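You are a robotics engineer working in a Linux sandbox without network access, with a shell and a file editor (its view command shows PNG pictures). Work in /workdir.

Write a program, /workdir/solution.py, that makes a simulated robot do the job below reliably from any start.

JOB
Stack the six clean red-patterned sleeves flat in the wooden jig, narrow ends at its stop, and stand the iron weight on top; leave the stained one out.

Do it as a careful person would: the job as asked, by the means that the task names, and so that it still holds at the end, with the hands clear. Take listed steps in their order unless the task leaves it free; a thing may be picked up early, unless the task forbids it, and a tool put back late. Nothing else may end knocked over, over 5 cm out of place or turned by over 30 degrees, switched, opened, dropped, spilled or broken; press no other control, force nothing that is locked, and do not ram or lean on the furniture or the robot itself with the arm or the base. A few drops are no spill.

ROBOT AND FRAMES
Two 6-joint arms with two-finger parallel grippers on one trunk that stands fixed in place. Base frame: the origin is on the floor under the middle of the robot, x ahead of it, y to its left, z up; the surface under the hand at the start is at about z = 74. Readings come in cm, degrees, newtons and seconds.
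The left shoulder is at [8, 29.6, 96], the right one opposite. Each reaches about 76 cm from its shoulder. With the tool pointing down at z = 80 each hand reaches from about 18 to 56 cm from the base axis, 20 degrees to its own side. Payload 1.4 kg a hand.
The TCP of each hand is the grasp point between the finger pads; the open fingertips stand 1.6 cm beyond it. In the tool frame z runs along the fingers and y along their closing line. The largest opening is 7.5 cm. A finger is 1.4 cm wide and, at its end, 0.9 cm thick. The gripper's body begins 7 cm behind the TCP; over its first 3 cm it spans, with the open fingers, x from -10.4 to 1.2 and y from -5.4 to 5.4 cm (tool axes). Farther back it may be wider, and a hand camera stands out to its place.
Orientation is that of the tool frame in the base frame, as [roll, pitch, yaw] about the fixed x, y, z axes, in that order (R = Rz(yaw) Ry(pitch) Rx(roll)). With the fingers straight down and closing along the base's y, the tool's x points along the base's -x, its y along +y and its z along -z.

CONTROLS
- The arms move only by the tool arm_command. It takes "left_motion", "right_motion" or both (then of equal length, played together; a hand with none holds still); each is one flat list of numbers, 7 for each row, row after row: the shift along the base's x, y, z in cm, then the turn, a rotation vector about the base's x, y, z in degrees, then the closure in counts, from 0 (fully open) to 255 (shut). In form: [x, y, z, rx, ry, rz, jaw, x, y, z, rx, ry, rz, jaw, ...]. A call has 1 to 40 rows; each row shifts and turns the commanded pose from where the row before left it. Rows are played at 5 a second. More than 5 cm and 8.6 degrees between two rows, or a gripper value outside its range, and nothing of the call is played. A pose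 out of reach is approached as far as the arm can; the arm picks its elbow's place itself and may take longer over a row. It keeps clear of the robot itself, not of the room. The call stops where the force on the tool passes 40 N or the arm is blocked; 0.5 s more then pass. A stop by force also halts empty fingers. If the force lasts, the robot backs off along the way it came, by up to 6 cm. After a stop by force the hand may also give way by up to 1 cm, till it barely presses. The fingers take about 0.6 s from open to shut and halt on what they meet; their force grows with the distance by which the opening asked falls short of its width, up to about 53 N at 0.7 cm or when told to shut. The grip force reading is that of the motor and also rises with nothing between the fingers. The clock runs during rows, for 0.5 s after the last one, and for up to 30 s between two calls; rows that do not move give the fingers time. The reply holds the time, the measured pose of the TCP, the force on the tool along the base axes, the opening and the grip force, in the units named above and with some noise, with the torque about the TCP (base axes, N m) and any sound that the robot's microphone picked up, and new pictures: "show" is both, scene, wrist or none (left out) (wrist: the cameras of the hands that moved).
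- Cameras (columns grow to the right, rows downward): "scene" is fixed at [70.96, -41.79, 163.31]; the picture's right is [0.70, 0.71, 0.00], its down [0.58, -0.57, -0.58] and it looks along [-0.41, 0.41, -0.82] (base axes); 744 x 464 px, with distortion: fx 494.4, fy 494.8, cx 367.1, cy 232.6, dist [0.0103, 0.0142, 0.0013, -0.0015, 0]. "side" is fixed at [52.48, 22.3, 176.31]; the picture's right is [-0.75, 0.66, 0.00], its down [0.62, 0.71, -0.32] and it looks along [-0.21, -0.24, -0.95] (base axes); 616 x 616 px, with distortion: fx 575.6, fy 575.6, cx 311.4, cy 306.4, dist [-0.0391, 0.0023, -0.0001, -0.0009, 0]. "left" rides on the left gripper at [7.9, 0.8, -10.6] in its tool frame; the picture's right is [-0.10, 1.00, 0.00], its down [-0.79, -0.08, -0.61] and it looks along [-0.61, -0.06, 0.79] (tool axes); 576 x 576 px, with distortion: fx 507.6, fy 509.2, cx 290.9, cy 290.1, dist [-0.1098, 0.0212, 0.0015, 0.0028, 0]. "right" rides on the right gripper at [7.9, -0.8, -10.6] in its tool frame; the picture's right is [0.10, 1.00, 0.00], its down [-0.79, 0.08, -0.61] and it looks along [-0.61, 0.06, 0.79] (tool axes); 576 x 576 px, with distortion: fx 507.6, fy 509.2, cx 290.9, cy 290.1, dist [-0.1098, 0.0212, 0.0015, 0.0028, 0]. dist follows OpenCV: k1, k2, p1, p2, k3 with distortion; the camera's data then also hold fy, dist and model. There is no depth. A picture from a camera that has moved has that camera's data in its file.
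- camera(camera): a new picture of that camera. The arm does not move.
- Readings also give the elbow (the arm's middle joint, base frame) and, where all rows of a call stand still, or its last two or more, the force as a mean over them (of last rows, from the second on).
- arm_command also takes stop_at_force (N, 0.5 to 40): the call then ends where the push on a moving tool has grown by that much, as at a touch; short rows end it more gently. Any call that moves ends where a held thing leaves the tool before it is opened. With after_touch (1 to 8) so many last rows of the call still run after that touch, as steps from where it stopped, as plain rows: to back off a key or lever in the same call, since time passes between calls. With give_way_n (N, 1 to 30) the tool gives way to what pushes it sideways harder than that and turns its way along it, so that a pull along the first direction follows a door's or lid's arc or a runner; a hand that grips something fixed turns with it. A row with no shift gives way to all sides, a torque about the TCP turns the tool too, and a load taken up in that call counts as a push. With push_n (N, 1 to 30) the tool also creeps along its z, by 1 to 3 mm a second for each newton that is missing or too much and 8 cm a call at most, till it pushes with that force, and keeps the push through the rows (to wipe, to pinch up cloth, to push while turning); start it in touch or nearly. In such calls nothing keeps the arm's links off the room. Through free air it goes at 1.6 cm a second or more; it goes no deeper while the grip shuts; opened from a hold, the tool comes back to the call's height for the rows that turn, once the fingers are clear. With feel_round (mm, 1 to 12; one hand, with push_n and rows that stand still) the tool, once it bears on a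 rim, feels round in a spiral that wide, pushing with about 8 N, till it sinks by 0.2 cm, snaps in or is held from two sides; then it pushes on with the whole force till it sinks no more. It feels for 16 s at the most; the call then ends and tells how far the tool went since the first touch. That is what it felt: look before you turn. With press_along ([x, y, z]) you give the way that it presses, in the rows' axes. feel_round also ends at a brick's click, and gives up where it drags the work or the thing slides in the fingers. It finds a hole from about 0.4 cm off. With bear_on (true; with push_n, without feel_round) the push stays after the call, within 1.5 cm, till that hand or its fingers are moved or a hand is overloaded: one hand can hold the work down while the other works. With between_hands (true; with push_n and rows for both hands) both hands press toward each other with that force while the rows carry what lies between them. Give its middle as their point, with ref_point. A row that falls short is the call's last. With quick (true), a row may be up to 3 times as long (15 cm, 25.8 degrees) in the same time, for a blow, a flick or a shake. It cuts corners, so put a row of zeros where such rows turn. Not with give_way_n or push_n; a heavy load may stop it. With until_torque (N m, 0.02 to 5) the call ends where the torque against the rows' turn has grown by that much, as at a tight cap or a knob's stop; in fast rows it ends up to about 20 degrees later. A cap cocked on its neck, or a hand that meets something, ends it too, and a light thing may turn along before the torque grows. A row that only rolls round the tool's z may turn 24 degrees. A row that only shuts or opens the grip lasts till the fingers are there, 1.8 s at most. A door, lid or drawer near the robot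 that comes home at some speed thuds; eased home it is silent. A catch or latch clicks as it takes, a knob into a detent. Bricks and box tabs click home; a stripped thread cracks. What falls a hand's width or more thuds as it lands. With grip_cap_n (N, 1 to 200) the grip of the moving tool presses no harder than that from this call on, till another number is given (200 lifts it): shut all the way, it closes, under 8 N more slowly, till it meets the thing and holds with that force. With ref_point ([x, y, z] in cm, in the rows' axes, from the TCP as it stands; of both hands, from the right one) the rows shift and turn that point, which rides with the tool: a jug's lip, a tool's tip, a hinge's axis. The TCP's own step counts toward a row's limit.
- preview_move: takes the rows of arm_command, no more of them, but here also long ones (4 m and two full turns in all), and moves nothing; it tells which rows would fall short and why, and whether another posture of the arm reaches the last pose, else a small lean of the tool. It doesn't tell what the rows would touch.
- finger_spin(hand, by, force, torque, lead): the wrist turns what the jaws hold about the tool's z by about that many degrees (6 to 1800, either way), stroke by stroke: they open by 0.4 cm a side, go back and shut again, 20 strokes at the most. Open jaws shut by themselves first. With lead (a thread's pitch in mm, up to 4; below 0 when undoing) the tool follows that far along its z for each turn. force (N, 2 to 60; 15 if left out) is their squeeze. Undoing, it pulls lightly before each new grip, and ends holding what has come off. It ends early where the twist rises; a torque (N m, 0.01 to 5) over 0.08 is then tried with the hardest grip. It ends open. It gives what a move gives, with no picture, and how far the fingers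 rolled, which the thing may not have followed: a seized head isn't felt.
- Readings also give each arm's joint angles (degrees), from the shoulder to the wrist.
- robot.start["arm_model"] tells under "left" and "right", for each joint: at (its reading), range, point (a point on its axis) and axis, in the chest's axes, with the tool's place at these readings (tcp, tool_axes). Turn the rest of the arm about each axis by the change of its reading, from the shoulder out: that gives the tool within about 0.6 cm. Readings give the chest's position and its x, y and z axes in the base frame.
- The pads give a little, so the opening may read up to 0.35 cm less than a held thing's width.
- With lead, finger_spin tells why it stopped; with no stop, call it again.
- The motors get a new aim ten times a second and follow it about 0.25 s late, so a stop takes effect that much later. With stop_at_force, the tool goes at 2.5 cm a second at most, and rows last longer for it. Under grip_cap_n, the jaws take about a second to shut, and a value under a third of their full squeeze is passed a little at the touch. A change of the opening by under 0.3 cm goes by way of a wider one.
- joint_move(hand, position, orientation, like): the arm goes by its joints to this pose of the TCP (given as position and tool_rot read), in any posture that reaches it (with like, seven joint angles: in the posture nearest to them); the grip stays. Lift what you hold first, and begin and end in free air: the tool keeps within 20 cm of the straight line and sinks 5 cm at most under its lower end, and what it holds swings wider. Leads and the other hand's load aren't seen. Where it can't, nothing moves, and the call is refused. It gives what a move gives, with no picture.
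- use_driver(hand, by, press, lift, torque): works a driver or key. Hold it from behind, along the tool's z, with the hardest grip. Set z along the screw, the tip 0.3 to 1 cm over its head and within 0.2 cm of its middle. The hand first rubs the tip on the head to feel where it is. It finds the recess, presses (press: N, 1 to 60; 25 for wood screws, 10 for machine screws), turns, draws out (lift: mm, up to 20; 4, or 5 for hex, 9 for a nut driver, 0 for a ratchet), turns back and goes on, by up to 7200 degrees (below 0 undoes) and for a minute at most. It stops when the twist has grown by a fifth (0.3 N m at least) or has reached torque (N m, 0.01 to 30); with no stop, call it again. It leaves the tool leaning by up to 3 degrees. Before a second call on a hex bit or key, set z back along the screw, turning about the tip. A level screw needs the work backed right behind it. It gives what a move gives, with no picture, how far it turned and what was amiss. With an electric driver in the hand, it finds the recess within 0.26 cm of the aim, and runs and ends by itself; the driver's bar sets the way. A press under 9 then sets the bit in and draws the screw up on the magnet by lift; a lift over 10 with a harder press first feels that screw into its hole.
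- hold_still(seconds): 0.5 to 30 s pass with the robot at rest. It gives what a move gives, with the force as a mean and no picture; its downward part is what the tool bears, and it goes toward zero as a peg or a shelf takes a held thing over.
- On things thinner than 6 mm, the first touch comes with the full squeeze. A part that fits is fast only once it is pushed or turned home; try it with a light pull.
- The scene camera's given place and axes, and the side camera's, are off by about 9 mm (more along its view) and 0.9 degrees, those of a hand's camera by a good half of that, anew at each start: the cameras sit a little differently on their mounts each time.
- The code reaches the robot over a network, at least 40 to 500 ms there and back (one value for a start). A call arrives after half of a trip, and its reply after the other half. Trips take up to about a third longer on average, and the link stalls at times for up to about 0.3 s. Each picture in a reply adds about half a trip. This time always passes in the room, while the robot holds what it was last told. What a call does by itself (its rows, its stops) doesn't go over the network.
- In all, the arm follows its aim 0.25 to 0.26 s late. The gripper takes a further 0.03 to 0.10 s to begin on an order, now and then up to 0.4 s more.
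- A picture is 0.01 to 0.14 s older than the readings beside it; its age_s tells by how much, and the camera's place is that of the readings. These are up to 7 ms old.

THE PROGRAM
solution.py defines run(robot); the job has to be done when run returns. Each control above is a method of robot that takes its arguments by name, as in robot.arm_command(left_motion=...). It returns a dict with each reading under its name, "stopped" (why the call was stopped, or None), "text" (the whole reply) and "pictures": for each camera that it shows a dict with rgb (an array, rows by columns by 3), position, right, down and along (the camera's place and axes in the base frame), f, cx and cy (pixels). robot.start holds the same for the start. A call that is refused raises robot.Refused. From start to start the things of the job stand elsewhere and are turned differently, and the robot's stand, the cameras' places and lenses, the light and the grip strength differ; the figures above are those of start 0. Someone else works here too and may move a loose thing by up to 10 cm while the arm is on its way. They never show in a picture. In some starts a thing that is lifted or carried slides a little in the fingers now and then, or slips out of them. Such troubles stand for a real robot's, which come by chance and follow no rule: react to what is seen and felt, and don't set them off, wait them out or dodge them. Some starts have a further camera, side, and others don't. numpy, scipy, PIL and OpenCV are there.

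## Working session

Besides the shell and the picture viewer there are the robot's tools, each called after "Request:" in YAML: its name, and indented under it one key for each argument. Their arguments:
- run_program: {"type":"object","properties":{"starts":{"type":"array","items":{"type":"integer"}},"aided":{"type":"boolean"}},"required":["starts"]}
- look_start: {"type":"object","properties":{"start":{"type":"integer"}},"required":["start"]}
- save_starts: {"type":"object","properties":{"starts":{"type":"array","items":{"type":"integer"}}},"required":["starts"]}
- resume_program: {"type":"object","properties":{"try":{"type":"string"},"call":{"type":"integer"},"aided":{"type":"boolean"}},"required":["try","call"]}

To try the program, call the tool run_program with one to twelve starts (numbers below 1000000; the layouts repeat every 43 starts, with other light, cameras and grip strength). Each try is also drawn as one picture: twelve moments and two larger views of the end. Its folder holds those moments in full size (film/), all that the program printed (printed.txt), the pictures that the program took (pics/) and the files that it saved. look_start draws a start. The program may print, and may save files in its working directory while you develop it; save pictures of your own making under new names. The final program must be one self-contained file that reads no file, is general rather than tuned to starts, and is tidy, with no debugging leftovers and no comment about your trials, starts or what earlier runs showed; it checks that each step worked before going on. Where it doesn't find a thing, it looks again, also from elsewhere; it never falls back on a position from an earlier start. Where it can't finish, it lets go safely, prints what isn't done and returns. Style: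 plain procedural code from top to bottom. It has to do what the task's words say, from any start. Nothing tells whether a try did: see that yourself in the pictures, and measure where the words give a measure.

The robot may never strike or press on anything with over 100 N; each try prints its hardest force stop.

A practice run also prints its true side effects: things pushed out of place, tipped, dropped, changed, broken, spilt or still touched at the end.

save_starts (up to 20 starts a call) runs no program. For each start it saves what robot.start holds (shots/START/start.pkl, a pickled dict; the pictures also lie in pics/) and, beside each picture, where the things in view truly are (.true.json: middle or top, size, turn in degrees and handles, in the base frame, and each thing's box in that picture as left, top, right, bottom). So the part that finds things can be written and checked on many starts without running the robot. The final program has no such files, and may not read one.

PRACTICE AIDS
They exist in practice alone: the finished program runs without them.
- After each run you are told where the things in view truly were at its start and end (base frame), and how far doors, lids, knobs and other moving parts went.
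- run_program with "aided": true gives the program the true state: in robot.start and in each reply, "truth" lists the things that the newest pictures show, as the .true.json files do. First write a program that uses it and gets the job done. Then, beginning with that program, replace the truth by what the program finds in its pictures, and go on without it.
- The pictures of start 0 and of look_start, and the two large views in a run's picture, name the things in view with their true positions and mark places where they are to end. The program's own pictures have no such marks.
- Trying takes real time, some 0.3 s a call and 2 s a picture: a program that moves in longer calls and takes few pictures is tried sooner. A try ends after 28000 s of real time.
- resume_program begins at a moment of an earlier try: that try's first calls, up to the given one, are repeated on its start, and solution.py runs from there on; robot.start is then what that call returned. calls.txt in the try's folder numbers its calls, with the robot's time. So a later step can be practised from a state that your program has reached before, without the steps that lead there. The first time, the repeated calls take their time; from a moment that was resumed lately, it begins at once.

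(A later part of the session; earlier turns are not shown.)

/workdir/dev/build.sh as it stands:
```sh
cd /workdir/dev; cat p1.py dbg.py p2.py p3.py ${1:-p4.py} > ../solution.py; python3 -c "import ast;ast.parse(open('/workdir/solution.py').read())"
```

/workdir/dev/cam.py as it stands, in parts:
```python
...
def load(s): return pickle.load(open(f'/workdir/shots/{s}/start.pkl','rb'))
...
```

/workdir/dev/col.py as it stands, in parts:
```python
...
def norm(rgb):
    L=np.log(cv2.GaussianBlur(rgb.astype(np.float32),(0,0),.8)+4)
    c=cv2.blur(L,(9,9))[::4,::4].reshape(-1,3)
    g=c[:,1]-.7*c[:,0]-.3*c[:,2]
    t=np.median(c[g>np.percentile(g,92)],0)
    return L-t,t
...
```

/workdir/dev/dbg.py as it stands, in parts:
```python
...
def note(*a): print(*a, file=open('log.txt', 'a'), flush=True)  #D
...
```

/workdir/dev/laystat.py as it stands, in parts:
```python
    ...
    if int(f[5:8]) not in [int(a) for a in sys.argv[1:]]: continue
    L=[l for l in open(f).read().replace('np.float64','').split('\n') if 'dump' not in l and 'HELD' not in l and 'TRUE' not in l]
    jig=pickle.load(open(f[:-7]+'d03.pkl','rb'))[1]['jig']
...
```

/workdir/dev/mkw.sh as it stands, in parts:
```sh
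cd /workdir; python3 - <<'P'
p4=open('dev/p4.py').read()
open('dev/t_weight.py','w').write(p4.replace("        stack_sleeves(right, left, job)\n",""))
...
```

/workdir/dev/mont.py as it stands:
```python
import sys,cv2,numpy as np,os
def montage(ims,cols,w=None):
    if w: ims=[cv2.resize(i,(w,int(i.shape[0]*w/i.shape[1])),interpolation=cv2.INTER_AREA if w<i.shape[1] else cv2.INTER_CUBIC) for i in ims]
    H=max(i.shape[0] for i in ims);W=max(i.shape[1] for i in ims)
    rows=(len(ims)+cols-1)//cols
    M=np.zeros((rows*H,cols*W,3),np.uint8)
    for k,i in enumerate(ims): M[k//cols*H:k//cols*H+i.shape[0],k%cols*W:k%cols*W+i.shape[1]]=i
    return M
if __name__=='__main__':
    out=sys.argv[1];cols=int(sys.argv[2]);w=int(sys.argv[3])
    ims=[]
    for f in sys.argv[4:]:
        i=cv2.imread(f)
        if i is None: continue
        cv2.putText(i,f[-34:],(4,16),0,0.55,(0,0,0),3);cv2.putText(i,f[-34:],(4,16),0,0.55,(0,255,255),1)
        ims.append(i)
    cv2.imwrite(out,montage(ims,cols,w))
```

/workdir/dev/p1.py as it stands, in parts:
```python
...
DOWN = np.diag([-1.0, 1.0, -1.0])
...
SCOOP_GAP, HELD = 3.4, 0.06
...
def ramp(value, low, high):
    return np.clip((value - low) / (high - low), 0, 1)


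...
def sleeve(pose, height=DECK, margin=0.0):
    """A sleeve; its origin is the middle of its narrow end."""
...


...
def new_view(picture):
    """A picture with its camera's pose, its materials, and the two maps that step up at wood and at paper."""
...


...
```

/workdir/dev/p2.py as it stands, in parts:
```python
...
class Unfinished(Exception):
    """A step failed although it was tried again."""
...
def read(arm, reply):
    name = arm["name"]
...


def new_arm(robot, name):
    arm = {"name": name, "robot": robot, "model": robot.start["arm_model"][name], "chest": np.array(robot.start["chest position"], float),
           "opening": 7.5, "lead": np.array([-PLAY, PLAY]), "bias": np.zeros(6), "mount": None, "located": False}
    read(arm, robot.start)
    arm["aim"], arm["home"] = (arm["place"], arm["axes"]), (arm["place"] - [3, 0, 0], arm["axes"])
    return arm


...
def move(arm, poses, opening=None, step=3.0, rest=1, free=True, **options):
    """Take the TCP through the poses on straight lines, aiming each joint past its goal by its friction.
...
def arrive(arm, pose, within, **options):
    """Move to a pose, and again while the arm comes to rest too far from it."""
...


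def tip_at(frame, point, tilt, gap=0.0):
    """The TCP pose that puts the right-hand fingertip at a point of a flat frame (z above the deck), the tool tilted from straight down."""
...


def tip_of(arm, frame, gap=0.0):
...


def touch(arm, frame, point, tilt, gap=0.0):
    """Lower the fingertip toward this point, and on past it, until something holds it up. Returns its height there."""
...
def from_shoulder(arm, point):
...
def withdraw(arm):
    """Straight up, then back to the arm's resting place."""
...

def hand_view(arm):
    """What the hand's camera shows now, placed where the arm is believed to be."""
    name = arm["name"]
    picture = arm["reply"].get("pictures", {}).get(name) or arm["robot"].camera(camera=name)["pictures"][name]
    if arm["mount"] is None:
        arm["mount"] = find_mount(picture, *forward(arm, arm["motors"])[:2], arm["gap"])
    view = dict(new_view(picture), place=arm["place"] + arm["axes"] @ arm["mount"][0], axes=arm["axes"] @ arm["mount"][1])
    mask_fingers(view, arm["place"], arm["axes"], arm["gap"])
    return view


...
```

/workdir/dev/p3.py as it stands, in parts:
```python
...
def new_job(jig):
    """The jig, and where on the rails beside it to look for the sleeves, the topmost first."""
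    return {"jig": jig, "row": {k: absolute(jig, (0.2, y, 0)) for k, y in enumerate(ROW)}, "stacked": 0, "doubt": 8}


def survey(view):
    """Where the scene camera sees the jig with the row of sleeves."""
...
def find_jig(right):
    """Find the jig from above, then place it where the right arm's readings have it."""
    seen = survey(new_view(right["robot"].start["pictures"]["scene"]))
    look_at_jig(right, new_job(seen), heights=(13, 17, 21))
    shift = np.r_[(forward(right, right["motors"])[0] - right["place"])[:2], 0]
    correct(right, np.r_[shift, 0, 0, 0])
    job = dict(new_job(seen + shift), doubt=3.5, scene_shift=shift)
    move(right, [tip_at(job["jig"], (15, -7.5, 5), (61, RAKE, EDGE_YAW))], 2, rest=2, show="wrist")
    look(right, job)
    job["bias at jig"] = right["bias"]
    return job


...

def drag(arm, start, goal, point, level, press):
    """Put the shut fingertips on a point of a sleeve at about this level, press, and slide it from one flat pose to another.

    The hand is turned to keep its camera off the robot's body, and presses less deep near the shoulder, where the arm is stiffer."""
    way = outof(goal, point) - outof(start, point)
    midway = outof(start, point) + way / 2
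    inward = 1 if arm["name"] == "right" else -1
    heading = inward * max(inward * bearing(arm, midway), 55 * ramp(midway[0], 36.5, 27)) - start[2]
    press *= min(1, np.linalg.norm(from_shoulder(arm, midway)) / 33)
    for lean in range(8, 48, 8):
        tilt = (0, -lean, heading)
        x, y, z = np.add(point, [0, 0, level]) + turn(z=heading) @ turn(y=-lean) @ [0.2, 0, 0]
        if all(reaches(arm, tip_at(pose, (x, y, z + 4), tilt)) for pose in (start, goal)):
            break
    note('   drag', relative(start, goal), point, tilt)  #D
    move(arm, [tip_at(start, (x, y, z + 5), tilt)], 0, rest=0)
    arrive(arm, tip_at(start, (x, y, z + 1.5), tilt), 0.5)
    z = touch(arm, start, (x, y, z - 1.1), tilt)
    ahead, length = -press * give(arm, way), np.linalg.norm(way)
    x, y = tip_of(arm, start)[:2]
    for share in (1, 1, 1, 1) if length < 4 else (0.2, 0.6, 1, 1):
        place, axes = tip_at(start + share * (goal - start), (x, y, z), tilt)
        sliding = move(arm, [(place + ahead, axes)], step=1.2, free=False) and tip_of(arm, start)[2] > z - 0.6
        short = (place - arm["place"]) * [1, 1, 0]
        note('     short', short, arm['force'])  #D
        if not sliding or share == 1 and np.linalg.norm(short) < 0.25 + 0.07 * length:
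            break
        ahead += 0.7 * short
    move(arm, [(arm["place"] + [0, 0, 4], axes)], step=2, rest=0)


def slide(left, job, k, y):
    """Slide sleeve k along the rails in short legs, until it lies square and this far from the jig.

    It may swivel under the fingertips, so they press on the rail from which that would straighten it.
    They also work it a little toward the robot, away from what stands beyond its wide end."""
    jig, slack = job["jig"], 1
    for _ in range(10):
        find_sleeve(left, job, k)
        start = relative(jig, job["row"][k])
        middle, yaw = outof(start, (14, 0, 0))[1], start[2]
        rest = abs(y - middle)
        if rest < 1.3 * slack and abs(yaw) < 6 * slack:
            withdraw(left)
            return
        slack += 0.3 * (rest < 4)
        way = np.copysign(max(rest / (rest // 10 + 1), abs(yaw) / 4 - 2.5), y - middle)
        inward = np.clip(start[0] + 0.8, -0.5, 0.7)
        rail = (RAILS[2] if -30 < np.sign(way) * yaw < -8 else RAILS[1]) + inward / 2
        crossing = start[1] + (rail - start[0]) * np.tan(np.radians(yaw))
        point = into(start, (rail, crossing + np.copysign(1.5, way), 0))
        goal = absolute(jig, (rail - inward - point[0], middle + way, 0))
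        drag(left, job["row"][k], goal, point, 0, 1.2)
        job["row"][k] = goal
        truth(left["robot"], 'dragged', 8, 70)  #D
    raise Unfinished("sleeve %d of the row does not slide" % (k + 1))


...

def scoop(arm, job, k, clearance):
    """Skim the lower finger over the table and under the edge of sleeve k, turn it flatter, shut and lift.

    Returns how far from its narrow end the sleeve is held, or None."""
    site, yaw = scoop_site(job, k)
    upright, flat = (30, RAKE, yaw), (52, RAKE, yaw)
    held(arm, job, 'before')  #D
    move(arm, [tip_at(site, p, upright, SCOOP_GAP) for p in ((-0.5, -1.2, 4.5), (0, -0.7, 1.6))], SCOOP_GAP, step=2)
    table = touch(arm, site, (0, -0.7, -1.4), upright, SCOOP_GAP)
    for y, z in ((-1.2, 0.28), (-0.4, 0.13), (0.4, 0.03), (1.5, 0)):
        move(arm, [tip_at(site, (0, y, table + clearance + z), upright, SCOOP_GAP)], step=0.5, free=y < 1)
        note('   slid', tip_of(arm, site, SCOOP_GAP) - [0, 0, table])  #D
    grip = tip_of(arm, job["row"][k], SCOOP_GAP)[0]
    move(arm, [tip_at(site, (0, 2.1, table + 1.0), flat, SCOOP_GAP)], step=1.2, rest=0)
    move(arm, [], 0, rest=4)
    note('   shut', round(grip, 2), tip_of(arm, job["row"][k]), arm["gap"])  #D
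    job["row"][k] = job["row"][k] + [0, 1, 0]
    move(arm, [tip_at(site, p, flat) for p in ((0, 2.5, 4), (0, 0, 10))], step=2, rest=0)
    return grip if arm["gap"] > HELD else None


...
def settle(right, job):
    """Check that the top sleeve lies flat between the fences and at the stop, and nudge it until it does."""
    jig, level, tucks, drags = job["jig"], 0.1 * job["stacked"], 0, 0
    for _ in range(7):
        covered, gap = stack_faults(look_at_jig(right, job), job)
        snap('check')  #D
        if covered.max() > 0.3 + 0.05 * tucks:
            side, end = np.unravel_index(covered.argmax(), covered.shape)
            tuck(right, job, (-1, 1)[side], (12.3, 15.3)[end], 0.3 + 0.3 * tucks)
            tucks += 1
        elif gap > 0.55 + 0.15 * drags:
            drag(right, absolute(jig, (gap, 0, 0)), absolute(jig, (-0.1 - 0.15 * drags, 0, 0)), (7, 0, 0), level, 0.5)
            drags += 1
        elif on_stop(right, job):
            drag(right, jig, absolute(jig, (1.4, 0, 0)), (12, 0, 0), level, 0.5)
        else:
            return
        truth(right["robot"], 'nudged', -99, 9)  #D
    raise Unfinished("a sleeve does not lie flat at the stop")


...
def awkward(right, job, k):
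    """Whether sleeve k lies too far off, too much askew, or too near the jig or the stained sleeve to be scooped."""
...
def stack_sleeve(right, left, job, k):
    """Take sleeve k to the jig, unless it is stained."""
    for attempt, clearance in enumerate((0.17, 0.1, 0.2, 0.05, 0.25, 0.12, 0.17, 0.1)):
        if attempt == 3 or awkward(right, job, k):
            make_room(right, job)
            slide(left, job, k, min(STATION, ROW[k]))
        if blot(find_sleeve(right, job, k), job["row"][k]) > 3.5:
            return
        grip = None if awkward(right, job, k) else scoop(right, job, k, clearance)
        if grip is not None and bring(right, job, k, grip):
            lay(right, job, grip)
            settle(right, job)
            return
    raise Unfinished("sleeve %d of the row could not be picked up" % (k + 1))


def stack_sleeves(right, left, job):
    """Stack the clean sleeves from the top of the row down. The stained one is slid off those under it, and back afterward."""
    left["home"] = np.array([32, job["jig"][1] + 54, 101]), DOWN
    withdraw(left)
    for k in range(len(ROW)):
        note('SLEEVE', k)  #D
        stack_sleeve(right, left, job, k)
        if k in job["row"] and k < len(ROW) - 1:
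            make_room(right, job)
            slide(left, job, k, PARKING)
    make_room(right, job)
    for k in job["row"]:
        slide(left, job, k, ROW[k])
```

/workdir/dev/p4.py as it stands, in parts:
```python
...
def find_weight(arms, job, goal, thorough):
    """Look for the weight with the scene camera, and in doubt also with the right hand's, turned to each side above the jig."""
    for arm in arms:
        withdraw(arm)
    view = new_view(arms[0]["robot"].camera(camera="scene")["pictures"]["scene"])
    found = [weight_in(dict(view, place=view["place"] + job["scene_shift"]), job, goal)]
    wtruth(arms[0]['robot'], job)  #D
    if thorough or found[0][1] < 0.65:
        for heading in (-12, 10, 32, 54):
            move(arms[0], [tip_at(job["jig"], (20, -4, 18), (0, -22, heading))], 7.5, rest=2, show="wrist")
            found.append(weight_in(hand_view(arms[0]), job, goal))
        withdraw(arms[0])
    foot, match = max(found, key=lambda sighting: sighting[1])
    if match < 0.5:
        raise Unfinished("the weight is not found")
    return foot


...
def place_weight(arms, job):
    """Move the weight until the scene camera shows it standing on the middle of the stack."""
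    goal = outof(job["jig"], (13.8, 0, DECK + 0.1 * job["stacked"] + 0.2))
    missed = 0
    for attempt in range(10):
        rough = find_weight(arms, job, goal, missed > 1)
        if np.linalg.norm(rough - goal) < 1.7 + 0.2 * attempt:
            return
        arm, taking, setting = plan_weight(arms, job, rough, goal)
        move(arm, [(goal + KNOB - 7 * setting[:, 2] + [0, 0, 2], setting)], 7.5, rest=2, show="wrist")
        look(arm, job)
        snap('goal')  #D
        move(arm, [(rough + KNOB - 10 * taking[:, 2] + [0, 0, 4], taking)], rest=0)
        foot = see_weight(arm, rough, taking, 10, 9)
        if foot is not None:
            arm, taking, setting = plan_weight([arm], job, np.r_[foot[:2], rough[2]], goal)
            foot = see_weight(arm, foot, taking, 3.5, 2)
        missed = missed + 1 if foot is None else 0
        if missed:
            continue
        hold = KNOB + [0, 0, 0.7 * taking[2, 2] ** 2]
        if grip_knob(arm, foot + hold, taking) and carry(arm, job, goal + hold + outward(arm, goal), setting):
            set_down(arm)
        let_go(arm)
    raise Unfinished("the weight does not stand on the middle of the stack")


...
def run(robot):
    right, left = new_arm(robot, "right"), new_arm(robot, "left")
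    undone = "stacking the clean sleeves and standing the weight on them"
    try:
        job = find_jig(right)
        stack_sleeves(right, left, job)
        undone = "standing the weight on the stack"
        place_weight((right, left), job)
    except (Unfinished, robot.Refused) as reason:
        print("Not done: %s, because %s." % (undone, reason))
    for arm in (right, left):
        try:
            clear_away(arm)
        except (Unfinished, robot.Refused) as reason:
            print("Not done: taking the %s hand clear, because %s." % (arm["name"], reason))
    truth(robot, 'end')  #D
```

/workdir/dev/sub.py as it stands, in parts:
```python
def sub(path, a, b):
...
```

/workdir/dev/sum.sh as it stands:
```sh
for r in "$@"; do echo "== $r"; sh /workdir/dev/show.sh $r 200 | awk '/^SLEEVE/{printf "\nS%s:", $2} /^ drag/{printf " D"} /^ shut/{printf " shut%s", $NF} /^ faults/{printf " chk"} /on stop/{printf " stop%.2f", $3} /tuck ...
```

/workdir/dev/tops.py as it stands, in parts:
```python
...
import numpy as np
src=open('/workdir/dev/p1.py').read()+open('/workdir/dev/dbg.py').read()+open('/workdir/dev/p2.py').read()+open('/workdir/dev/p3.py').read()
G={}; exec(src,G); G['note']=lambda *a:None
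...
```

```bash
cd /workdir; python3 dev/mont.py dev/a.png 3 440 runs/065_start46/v06_check.jpg runs/065_start46/v07_check.jpg runs/065_start46/v33_check.jpg runs/065_start46/v46_check.jpg runs/065_start46/v48_check.jpg runs/065_start46/v49_stop.jpg;  grep -v dump runs/065_start46/log.txt | sed 's/  */ /g; s/np.float64//g' | cut -c1-190 | awk '/scene weight/{p=1} p'
```

```text
 scene weight [50.46 5.53 74. ] 0.8469594964074596 [32.03 19.74 74. ]
 plan left 25 3 [50.46 5.53 74. ] [-28.82 -59.17]
 mv l t 648.3 err [ 0.88 23.46 5.88] [ 5.94 9.86 26.54] F [-3.6 2.8 -3.1] gap 7.51 
 RESYNC 24.2 ['left hand out of reach, approached as far as the arm can: row 10 (row 10: the arm would meet the other arm; short by 0.7 cm and 1.0 degrees)']
 cam [ 0. 0. -0.] [ 0.01 0.41 -0.56 1.46 0.05 0.16] 401 0.95
 mv l t 650.9 err [-0.15 0.04 0.27] [-0.39 -0.49 1.03] F [-7.9 4.2 -1.3] gap 7.51 
 mv l t 652.8 err [-0.1 -0.12 0.18] [-0.52 -0.52 0.99] F [ 0.2 -0.9 2.2] gap 7.51 
 knob [ 0. -0.7 0. ] 0.87 [-0.14 -0.44 0.45] 0.96
 plan left 25 3 [50.32 5.09 74. ] [-29.34 -59.17]
 mv l t 655.8 err [-0.26 0.07 -0.12] [0.23 0.3 0.28] F [-7. 3.9 0.1] gap 7.51 
 knob [ 0.7 -2.1 0. ] 0.14 [ 5.97 -3.05 -0.37] 0.42
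 mv l t 660.8 err [-0.13 0.26 -0.4 ] [ 0.34 -0.43 0.5 ] F [-6.9 -2.1 -4.2] gap 7.51 
 scene weight [58.16 -0.07 74. ] 0.7620663983959983 [39.64 14. 74. ]
 plan right 40 3 [58.16 -0.07 74. ] [29.85 54.22]
 mv r t 665.3 err [-0.04 0.09 0.03] [ 0.09 0.19 -0.83] F [4.1 2.2 0.4] gap 7.5 
 cam [ 0. 0. -0.] [-0.01 0.49 0.6 0.83 1.18 0.86] 715 0.98
 mv r t 668.5 err [0.12 0.69 0.64] [ 0.7 -1.63 1.63] F [-5.2 -3.4 0. ] gap 7.5 
 mv r t 670.4 err [ 0.06 -0.31 0.25] [ 0.05 -0.13 -0.31] F [-2.6 -1. 3.6] gap 7.5 
 knob [-0.7 0. 0. ] 0.79 [ 1.35 1.18 -1.52] 0.98
 plan right 40 3 [59.51 1.11 74. ] [30.17 54.22]
 mv r t 674.0 err [-0.22 0.34 0.21] [ 0.05 -0. 0.52] F [-9.4 -6.3 0.7] gap 7.5 
 knob [-1.4 0. 0. ] 0.62 [-0.73 -0.15 0.69] 0.96
 mv r t 676.2 err [ 0.03 -0.25 0.05] [-0.06 0.04 -0.04] F [-10.9 -5.3 1.2] gap 7.5 
 mv r t 677.9 err [-0.07 0.11 0.03] [ 0.11 -0.21 0.26] F [-11.3 -6.5 1.7] gap 7.5 
 mv r t 682.5 err [-1.64 -1.04 -4.15] [-3.2 5.33 -0.01] F [-1.3 -0.6 -7.7] gap 2.68 
 mv r t 688.6 err [-0.11 -0.16 0.44] [-0.19 -0.46 0.18] F [ 6. 2.2 -5.9] gap 2.68 
 mv r t 690.3 err [-0.46 -0.28 -0.2 ] [-0.7 0.98 -0.07] F [ 0.7 -1.1 0.3] gap 2.68 
 mv r t 691.8 err [-0.19 -0.12 0. ] [-0.15 0.35 -0.24] F [ 0.2 -1. 0.5] gap 2.68 
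 mv r t 693.0 err [ 0.11 0.05 -0.02] [ 0.17 -0.24 0.03] F [-0.1 -0.6 -0.4] gap 2.68 
 mv r t 694.3 err [ 0.21 -0.17 -0.07] [-0.48 -0.48 -0.36] F [-1.9 -0.9 -1.6] gap 2.68 
 mv r t 695.5 err [-0.05 -0.03 -0.14] [-0.05 0.19 -0.01] F [-2.4 -1. -1.6] gap 2.68 
 mv r t 696.8 err [-0.05 -0.04 -0.21] [-0.1 0.32 -0.01] F [-3.5 -0.4 -1.3] gap 2.68 
 mv r t 698.0 err [0.04 0.04 0.03] [ 0.1 -0.1 0.14] F [-2.5 -2.9 0.4] gap 2.68 
 mv r t 699.3 err [0.32 0.09 0.25] [ 0.2 -0.84 -0.03] F [-4.1 -2.4 1.8] gap 2.68 
 mv r t 700.6 err [0.54 0.33 0.49] [ 0.86 -1.27 0.21] F [-6.4 -2.4 3.2] gap 2.68 
 mv r t 701.9 err [0.87 0.45 0.73] [ 1.16 -2.25 0.17] F [-3.1 -1.7 5.2] gap 2.68 
 mv r t 703.1 err [ 0.02 -0.01 0.01] [0.12 0.01 0.06] F [-2.6 -1.3 3.7] gap 2.68 
 mv r t 707.7 err [0.16 0.05 0.25] [ 0.21 -0.89 -0.02] F [-2.3 1.8 -5.1] gap 5.97 
 mv r t 710.8 err [ 0.55 0.42 -0.37] [ 0.98 -0.82 2.02] F [-3.1 -5.1 -2.1] gap 5.97 
 scene weight [ 32.16 -14.17 75.8 ] 0.9403281385348343 [13.39 0.36 75.8 ]
```

View /workdir/dev/a.png

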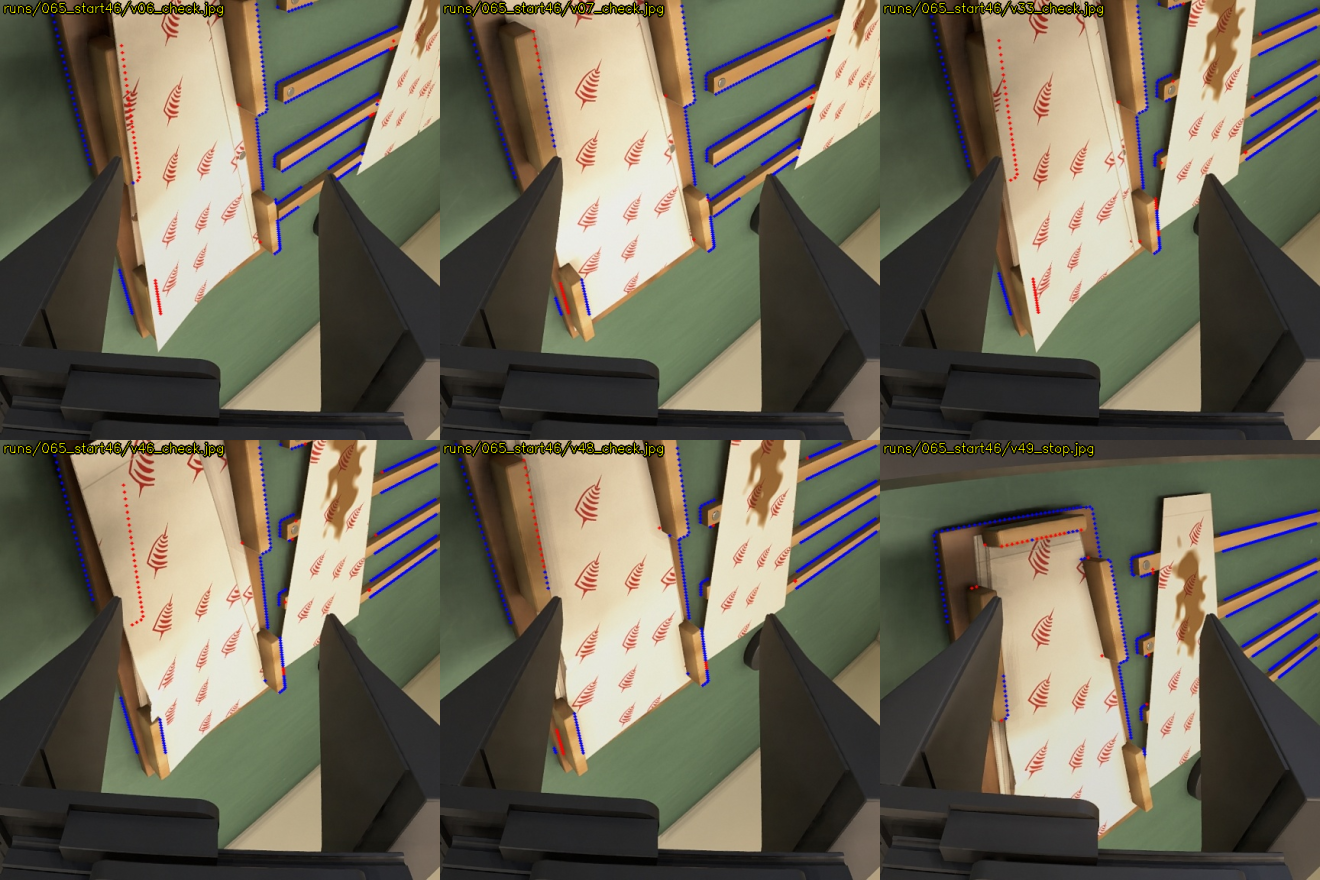

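```bash
cd /workdir; python3 - <<'EOF'
import pickle,glob,re,numpy as np
np.set_printoptions(precision=1,suppress=True,linewidth=200)
R=[];Lf=[];C=[]
for n in range(30):
    s=pickle.load(open(f'shots/{n}/start.pkl','rb')); R.append(s['right_position']); Lf.append(s['left_position']); C.append(s['pictures']['scene']['position'])
for a in (R,Lf,C): a=np.array(a); print(a.min(0),a.max(0))
print(np.array(C).T)
def nums(s): return [float(v) for v in re.findall(r'-?\d+\.?\d*(?:e[-+]?\d+)?', s)]
np.set_printoptions(precision=2)
for f in sorted(glob.glob('runs/065*/log.txt')):
    L=open(f).read().replace('np.float64','').split('\n'); lv=[]; sc=[]
    a,j=pickle.load(open(f[:-7]+'d01.pkl','rb'))
    for i,l in enumerate(L):
        if l.startswith('   touch') and not L[i+2].startswith('   touch'):
            if L[i-1].split()[1]=='l': lv.append(nums(l)[2])
            elif 'gap 3.' in L[i-1]: sc.append(nums(l)[2]+1)
    print(f[5:16],a['home'][0].round(0),np.array(lv),'\n      scoop',np.array(sc))
EOF
```

```text
[ 26.1 -46.7  96.1] [ 30.9 -37.  102. ]
[25.1  7.8 96.5] [ 35.5  30.9 103.2]
[  43.7 -115.2  139. ] [ 79.8 -38.2 191.6]
[[  71.    69.6   63.1   61.8   69.2   63.7   64.5   59.8   57.    78.2   67.8   61.4   64.5   77.9   70.    65.1   61.9   74.6   79.8   68.2   72.1   68.8   58.2   62.6   44.1   48.5   61.1   66.5
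    43.7   68. ]
 [ -41.8  -56.7 -115.2  -48.   -38.2 -107.4  -59.8  -60.6  -76.2  -51.4  -56.   -73.8  -56.9  -94.   -83.5  -44.8  -52.1  -54.2  -62.3  -54.7  -53.5  -77.2  -58.9  -62.   -78.7  -61.2  -95.   -59.6
   -75.9  -49. ]
 [ 163.3  157.9  154.4  159.1  165.8  165.4  156.6  156.7  139.   159.4  161.3  142.5  159.4  162.   179.5  161.1  159.8  159.1  152.5  161.3  154.3  191.6  152.3  158.3  145.7  158.2  172.9  158.3
   150.5  164.3]]
065_start43 [ 26. -42.  96.] [0.47 0.57 0.92 0.82 1.   1.02 1.17 0.52 0.64 1.09 1.29 0.54 0.35 0.49] 
      scoop [0.47 0.52 0.56 0.53 0.55 0.5 ]
065_start44 [ 25. -43.  96.] [-0.46 -0.46 -0.42 -0.46 -0.45 -0.49 -0.39 -0.53 -0.52 -0.44 -0.36 -0.39 -0.41] 
      scoop [0.48 0.44 0.46 0.4  0.4  0.45 0.48]
065_start45 [ 23. -46.  96.] [-0.11 -0.43 -0.35 -0.49 -0.31 -0.43 -0.41 -0.26 -0.12 -0.29 -0.46] 
      scoop [0.18 0.21 0.22 0.24 0.15 0.09]
065_start46 [24. -3. 97.] [1.25 0.66 1.04 0.9  0.82 0.79 1.13 0.92 0.58 0.72 1.09 0.4  0.19 0.51] 
      scoop [-0.42  0.   -0.31 -0.36 -0.04 -0.29]
065_start47 [ 28. -37.  96.] [-0.31 -0.33 -0.34 -0.3  -0.33 -0.36 -0.39 -0.54 -0.35 -0.42 -0.64 -0.41 -0.36 -0.34 -0.4 ] 
      scoop [0.09 0.28 0.18 0.2  0.2  0.29]
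065_start48 [ 24. -45. 101.] [-0.44 -0.33 -0.31 -0.51 -0.32 -0.45 -0.32 -0.39 -0.33 -0.22 -0.42] 
      scoop [0.32 0.35 0.49 0.48 0.41 0.42]
065_start51 [ 25. -43.  96.] [-0.28 -0.12  0.05  0.07  0.06  0.17 -0.13  0.05  0.17  0.28] 
      scoop [0.49 0.42 0.55 0.56 0.45 0.44 0.51 0.43 0.48 0.46 0.51 0.44 0.53]
065_start52 [ 26. -42.  96.] [-0.48 -0.37 -0.34 -0.32 -0.4  -0.31 -0.35 -0.29 -0.37 -0.38 -0.31 -0.32 -0.36] 
      scoop [0.32 0.36 0.35 0.35 0.38 0.35]
065_start56 [ 28. -37.  96.] [-0.16 -0.11 -0.13 -0.09 -0.08 -0.05 -0.1  -0.1  -0.08 -0.14 -0.07 -0.11 -0.14] 
      scoop [0.6  0.59 0.58 0.52 0.59 0.56]
065_start57 [ 27. -40.  97.] [-0.24 -0.05 -0.14 -0.08 -0.13 -0.14  0.03 -0.16 -0.16 -0.05 -0.08 -0.07] 
      scoop [0.59 0.64 0.6  0.59 0.61 0.59]
065_start58 [ 28. -37.  96.] [ 0.05  0.07 -0.18 -0.26 -0.13 -0.34 -0.31 -0.07] 
      scoop [-0.1   0.   -0.05  0.  ]
065_start62 [ 24. -45.  96.] [-0.07 -0.02  0.04  0.07  0.13 -0.02  0.11  0.17 -0.19 -0.21] 
      scoop [-0.34 -0.36 -0.05  0.   -0.08 -0.21 -0.24]
```

```bash
cd /workdir; cat > dev/scoopstat.py <<'EOF'
import re,glob,numpy as np,sys
def nums(s): return [float(v) for v in re.findall(r'-?\d+\.?\d*(?:e[-+]?\d+)?', s)]
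rows=[]
for f in sorted(glob.glob('runs/0*/log.txt')):
    if int(f[5:8]) not in [int(a) for a in sys.argv[1:]]: continue
    L=open(f).read().replace('np.float64','').split('\n'); s=[]; k=0
    for i,l in enumerate(L):
        if l.startswith('SLEEVE'): k=int(l.split()[1])
        if l.startswith('   touch'): tf=nums(L[i-1].split('F')[1])[2]; s=[]
        if l.startswith('   slid'): s.append(nums(l)[1:3]+[nums(L[i-1].split('F')[1])[1]])
        if l.startswith('   shut') and len(s)==4:
            v=nums(l); rows.append((f[5:-8],k,np.array(s),v[-1],v[2],tf,'RESYNC' in L[i-1]))
ok=np.array([r[3]>0.06 for r in rows]); print(len(rows),ok.mean())
for r in rows:
    if r[3]<=0.06 or r[2][3,0]<0.6 or r[6]: print(r[0],r[1],'y',r[2][:,0],'z',r[2][:,1],'Fy',r[2][3,2],'gap',r[3],'held at',r[4],'touchF',r[5],'STOP'*r[6])
z=np.array([r[2][1:3,1] for r in rows])
for name,v in (('z at -0.4',z[:,0]),('z at 0.4',z[:,1]),('mean',z.mean(1))):
    print(name,[(lo,int(((v>=lo)&(v<lo+.1)).sum()),round(float(ok[(v>=lo)&(v<lo+.1)].mean()),2)) for lo in np.arange(-0.1,0.7,0.1).round(1).tolist() if ((v>=lo)&(v<lo+.1)).any()])
EOF
python3 dev/scoopstat.py 61 62 63 64 65
```

```text
109 0.9174311926605505
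065_start44 3 y [-1.   -1.07  0.47  1.54] z [0.11 0.09 0.71 0.34] Fy -7.7 gap 0.0 held at -1.71 touchF 4.3 
065_start51 0 y [-1.2  -0.98 -0.88 -0.64] z [0.15 0.11 0.08 0.08] Fy -19.7 gap 0.02 held at -4.5 touchF 19.1 STOP
065_start51 0 y [-1.14 -0.99 -0.85 -0.66] z [ 0.09  0.02 -0.    0.  ] Fy -18.3 gap 0.12 held at -4.2 touchF 13.4 STOP
065_start51 3 y [-0.76 -0.59  0.25  1.42] z [0.09 0.15 0.26 0.27] Fy -6.8 gap 0.0 held at -2.39 touchF 6.7 
065_start51 3 y [-0.85 -0.42  0.29  1.53] z [0.12 0.34 0.09 0.15] Fy -6.9 gap 0.0 held at -2.56 touchF 6.8 
065_start51 3 y [-1.06  0.11  0.37  1.56] z [0.23 0.89 0.12 0.22] Fy -7.8 gap 0.0 held at -2.65 touchF 7.0 
065_start51 3 y [-0.95 -0.51  0.12  0.25] z [0.6  0.07 0.04 0.06] Fy -11.1 gap 0.11 held at -2.36 touchF 8.9 
065_start51 6 y [-1.14 -0.3   0.2   1.68] z [0.16 0.58 0.1  0.32] Fy -6.1 gap 0.0 held at -2.66 touchF 9.5 
065_start51 6 y [-0.63 -0.31  0.3   1.49] z [0.61 0.4  0.09 0.11] Fy -5.7 gap 0.02 held at -2.98 touchF 9.4 
065_start51 6 y [-0.75 -0.17  0.31  1.35] z [0.15 0.41 0.18 0.11] Fy -6.5 gap 0.0 held at -2.78 touchF 9.2 
065_start51 6 y [-1.04 -0.48  0.08  0.23] z [0.13 0.22 0.07 0.05] Fy -9.6 gap 0.11 held at -2.82 touchF 11.1 
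065_start62 4 y [-0.96 -0.32  0.26  1.59] z [0.21 0.56 0.16 0.3 ] Fy -7.0 gap 0.0 held at -2.38 touchF 6.6 
z at -0.4 [(0.0, 5, 0.8), (0.1, 2, 0.0), (0.2, 13, 1.0), (0.3, 15, 0.93), (0.4, 23, 0.91), (0.5, 25, 0.92), (0.6, 14, 1.0)]
z at 0.4 [(0.0, 9, 0.67), (0.1, 24, 0.83), (0.2, 48, 0.98), (0.3, 15, 1.0), (0.4, 11, 1.0), (0.5, 4, 1.0)]
mean [(0.0, 3, 0.67), (0.1, 2, 1.0), (0.2, 19, 0.79), (0.3, 47, 0.94), (0.4, 31, 1.0), (0.5, 7, 0.86), (0.6, 1, 1.0)]
```

Request:
save_starts:
  starts: [46,49,50,53,54,55,59,60,61,63,64,65,66,67,68,69,70,71,72,86]

```text
shots/46: start.pkl, pics/000_scene.true.json, pics/000_right.true.json, pics/000_left.true.json, pics/000_side.true.json
shots/49: start.pkl, pics/000_scene.true.json, pics/000_right.true.json, pics/000_left.true.json, pics/000_side.true.json
shots/50: start.pkl, pics/000_scene.true.json, pics/000_right.true.json, pics/000_left.true.json, pics/000_side.true.json
shots/53: start.pkl, pics/000_scene.true.json, pics/000_right.true.json, pics/000_left.true.json, pics/000_side.true.json
shots/54: start.pkl, pics/000_scene.true.json, pics/000_right.true.json, pics/000_left.true.json, pics/000_side.true.json
shots/55: start.pkl, pics/000_scene.true.json, pics/000_right.true.json, pics/000_left.true.json, pics/000_side.true.json
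shots/59: start.pkl, pics/000_scene.true.json, pics/000_right.true.json, pics/000_left.true.json, pics/000_side.true.json
shots/60: start.pkl, pics/000_scene.true.json, pics/000_right.true.json, pics/000_left.true.json, pics/000_side.true.json
shots/61: start.pkl, pics/000_scene.true.json, pics/000_right.true.json, pics/000_left.true.json, pics/000_side.true.json
shots/63: start.pkl, pics/000_scene.true.json, pics/000_right.true.json, pics/000_left.true.json, pics/000_side.true.json
shots/64: start.pkl, pics/000_scene.true.json, pics/000_right.true.json, pics/000_left.true.json, pics/000_side.true.json
shots/65: start.pkl, pics/000_scene.true.json, pics/000_right.true.json, pics/000_left.true.json, pics/000_side.true.json
shots/66: start.pkl, pics/000_scene.true.json, pics/000_right.true.json, pics/000_left.true.json, pics/000_side.true.json
shots/67: start.pkl, pics/000_scene.true.json, pics/000_right.true.json, pics/000_left.true.json, pics/000_side.true.json
shots/68: start.pkl, pics/000_scene.true.json, pics/000_right.true.json, pics/000_left.true.json, pics/000_side.true.json
shots/69: start.pkl, pics/000_scene.true.json, pics/000_right.true.json, pics/000_left.true.json, pics/000_side.true.json
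shots/70: start.pkl, pics/000_scene.true.json, pics/000_right.true.json, pics/000_left.true.json, pics/000_side.true.json
shots/71: start.pkl, pics/000_scene.true.json, pics/000_right.true.json, pics/000_left.true.json, pics/000_side.true.json
shots/72: start.pkl, pics/000_scene.true.json, pics/000_right.true.json, pics/000_left.true.json, pics/000_side.true.json
shots/86: start.pkl, pics/000_scene.true.json, pics/000_right.true.json, pics/000_left.true.json, pics/000_side.true.json
```

```bash
cd /workdir; cp -r dev dev_065 2>/dev/null; rm -f dev_065/*.png; cat dev/sub.py; python3 - <<'EOF'
import sys; sys.path.insert(0,'dev')
from sub import sub
sub('dev/p2.py','''def new_arm(robot, name):''','''def new_arm(robot, name, home):''')
sub('dev/p2.py','''"bias": np.zeros(6), "mount": None, "located": False}''','''"bias": np.zeros(6), "mount": None, "located": False, "level": 0.3}''')
sub('dev/p2.py','''(arm["place"] - [3, 0, 0], arm["axes"])''','''(np.array(home, float), DOWN)''')
sub('dev/p3.py','''    seen = survey(new_view(right["robot"].start["pictures"]["scene"]))''','''    seen = survey(scene_view(right["robot"]))''')
sub('dev/p2.py','''def hand_view(arm):''','''def scene_view(robot):
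    return new_view(robot.camera(camera="scene")["pictures"]["scene"])


def hand_view(arm):''')
sub('dev/p4.py','''new_view(arms[0]["robot"].camera(camera="scene")["pictures"]["scene"])''','''scene_view(arms[0]["robot"])''')
sub('dev/p4.py','''new_arm(robot, "right"), new_arm(robot, "left")''','''new_arm(robot, "right", (27, -45, 98)), new_arm(robot, "left", (30, 29, 98))''')
sub('dev/p4.py','''        job = find_jig(right)
''','''        withdraw(left)
        withdraw(right)
        job = find_jig(right)
''')
sub('dev/p3.py','''job["jig"][1] + 54, 101]''','''job["jig"][1] + 54, 99]''')
sub('dev/p3.py','''def drag(arm, start, goal, point, level, press):''','''def lift_off(arm, axes):
    """Raise the fingertips off a sleeve. If they have caught in it, open and shut them until they come loose."""
    low = arm["place"]
    for k, opening in enumerate((0, 1, 0, 2.5, 0, 5, 0, 7.5)):
        move(arm, [(low + [0, 0, 2.2 if k else 3], axes)], opening, step=2, rest=3 * (k > 0), free=False)
        if arm["place"][2] > low[2] + 1.3:
            return
        note('   HOOKED', opening)  #D
    raise Unfinished("the %s hand has caught in a sleeve" % arm["name"])


def drag(arm, start, goal, point, level, press):''')
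sub('dev/p3.py','''55 * ramp(midway[0], 36.5, 27))''','''75 * ramp(midway[0], 36.5, 26.5))''')
sub('dev/p3.py','''    press *= min(1, np.linalg.norm(from_shoulder(arm, midway)) / 33)''','''    press *= min(1, np.linalg.norm(from_shoulder(arm, midway)) / 39) ** 1.5''')
sub('dev/p3.py','''    arrive(arm, tip_at(start, (x, y, z + 1.5), tilt), 0.5)
    z = touch(arm, start, (x, y, z - 1.1), tilt)
''','''    arrive(arm, tip_at(start, (x, y, z + arm["level"] + 1.4), tilt), 0.5)
    arm["level"] = touch(arm, start, (x, y, z + arm["level"] - 0.7), tilt) - z
    z += arm["level"]
''')
sub('dev/p3.py','''        if not sliding or share == 1 and np.linalg.norm(short) < 0.25 + 0.07 * length:
            break
        ahead += 0.7 * short
    move(arm, [(arm["place"] + [0, 0, 4], axes)], step=2, rest=0)
''','''        snagged = np.linalg.norm(short) > 2.2 or np.linalg.norm(arm["force"][:2]) > 20
        if snagged or not sliding or share == 1 and np.linalg.norm(short) < 0.25 + 0.07 * length:
            break
        ahead += 0.7 * short
    lift_off(arm, axes)
''')
sub('dev/p3.py','''(7, 0, 0), level, 0.5)''','''(7, 0, 0), level, 0.7)''')
sub('dev/p3.py','''(12, 0, 0), level, 0.5)''','''(12, 0, 0), level, 0.7)''')
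sub('dev/p3.py','''"stacked": 0, "doubt": 8}''','''"stacked": 0, "doubt": 8, "skim": 0.17}''')
sub('dev/p3.py','''def scoop(arm, job, k, clearance):
    """Skim the lower finger over the table and under the edge of sleeve k, turn it flatter, shut and lift.

    Returns how far from its narrow end the sleeve is held, or None."""''','''def scoop(arm, job, k):
    """Skim the lower finger over the table and under the edge of sleeve k, turn it flatter, shut and lift.

    Returns how far from its narrow end the sleeve is held, or None. After a miss it will skim lower, after a jam on the table higher."""''')
sub('dev/p3.py','''table + clearance + z), upright, SCOOP_GAP)], step=0.5, free=y < 1)
        note('   slid', tip_of(arm, site, SCOOP_GAP) - [0, 0, table])  #D
''','''table + job["skim"] + z), upright, SCOOP_GAP)], step=0.5, free=y < 1)
        note('   slid', tip_of(arm, site, SCOOP_GAP) - [0, 0, table])  #D
        if tip_of(arm, site, SCOOP_GAP)[1] < min(y - 1, -0.3):
            move(arm, [tip_at(site, (0, -2, z), upright, SCOOP_GAP) for z in (0.5, 4.5)], step=1.2, rest=0)
            job["skim"] += 0.08
            note('   JAM')  #D
            return None
''')
sub('dev/p3.py','''    return grip if arm["gap"] > HELD else None
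''','''    if arm["gap"] > HELD:
        return grip
    job["skim"] = max(0, job["skim"] - 0.06)
    return None
''')
sub('dev/p3.py','''    for attempt, clearance in enumerate((0.17, 0.1, 0.2, 0.05, 0.25, 0.12, 0.17, 0.1)):
        if attempt == 3 or awkward(right, job, k):''','''    for attempt in range(10):
        if attempt in (4, 7) or awkward(right, job, k):''')
sub('dev/p3.py','''scoop(right, job, k, clearance)''','''scoop(right, job, k)''')
EOF
sed -i 's#/RESYNC/{printf " RESYNC"}#/RESYNC/{printf " RESYNC"} /HOOKED/{printf " HOOKED"} /JAM/{printf " JAM"}#' dev/sum.sh
sh dev/build.sh; python3 - <<'EOF'
import pickle,glob,numpy as np
np.set_printoptions(precision=0,suppress=True,linewidth=200)
for n in [46,49,50,53,54,55,59,60,61,63,64,65,66,67,68,69,70,71,72,86]:
    s=pickle.load(open(f'/workdir/shots/{n}/start.pkl','rb')); print(n,np.array(s['right_position']),np.array(s['right_tool_rot']),np.array(s['left_position']),np.array(s['pictures']['scene']['position']),s['chest position'])
EOF
```

```text
def sub(path, a, b):
    s=open(path).read(); assert s.count(a)==1, (path, a, s.count(a)); open(path,'w').write(s.replace(a,b))
46 [27. -3. 97.] [ 180.    0. -179.] [29. 33. 96.] [ 50. -61. 140.] [0.0, 0.0, 95.99]
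49 [ 28. -43.  99.] [-180.   -0.  179.] [ 28.  19. 103.] [ 61. -71. 146.] [0.02, -0.0, 95.99]
50 [ 28. -43.  96.] [-180.   -1.  179.] [ 32.  23. 100.] [ 66. -76. 135.] [0.01, 0.0, 95.99]
53 [ 27. -45.  96.] [180.  -1. 179.] [30. 16. 99.] [ 76. -95. 172.] [-0.0, -0.01, 95.99]
54 [ 28. -43.  96.] [-180.   -1.  179.] [ 28.  19. 103.] [ 64. -52. 164.] [-0.01, 0.0, 96.0]
55 [ 27. -45.  96.] [-180.   -1.  180.] [33. 21. 97.] [ 54. -68. 154.] [-0.0, 0.0, 96.0]
59 [ 28. -42. 100.] [-180.   -1.  180.] [36. 22. 97.] [ 63. -64. 148.] [-0.01, -0.01, 95.98]
60 [ 27. -45.  96.] [180.  -1. 179.] [ 29.  17. 101.] [ 73. -75. 138.] [0.02, -0.02, 96.0]
61 [ 27. -46.  96.] [-180.   -0.  179.] [31. 13. 97.] [  77. -107.  158.] [0.0, -0.01, 96.0]
63 [ 29. -43.  96.] [-180.   -1.  180.] [33. 21. 97.] [  61. -105.  155.] [0.01, -0.01, 96.0]
64 [ 27. -46.  96.] [-180.   -1.  180.] [31. 13. 97.] [ 68. -57. 162.] [-0.01, 0.0, 96.0]
65 [ 31. -37.  96.] [-180.   -1.  180.] [ 27.  28. 102.] [  60. -101.  155.] [0.0, -0.01, 95.98]
66 [ 27. -46. 101.] [-180.   -0.  180.] [30. 15. 97.] [ 64. -58. 162.] [0.0, 0.01, 96.0]
67 [ 27. -46.  96.] [-180.    0.  179.] [31. 13. 97.] [ 63. -74. 147.] [-0.01, 0.01, 96.01]
68 [ 29. -42.  96.] [-180.   -1.  180.] [34. 19. 97.] [ 75. -62. 149.] [-0.01, 0.01, 96.02]
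69 [ 28. -44.  99.] [-179.   -0.  180.] [ 28.  18. 103.] [ 47. -64. 157.] [0.01, 0.0, 96.0]
70 [ 28. -44.  96.] [180.  -1. 180.] [ 28.  18. 101.] [ 73. -62. 153.] [0.0, -0.01, 96.01]
71 [ 26. -47.  99.] [-180.    0.  179.] [30. 14. 97.] [ 77. -61. 154.] [0.0, -0.02, 95.99]
72 [ 26. -46.  99.] [-180.    0.  180.] [30. 15. 97.] [ 69. -57. 158.] [-0.0, 0.02, 96.0]
86 [ 29. -42.  97.] [-180.   -1.  180.] [ 29.  16. 103.] [ 73. -48. 158.] [-0.01, 0.01, 96.0]
```

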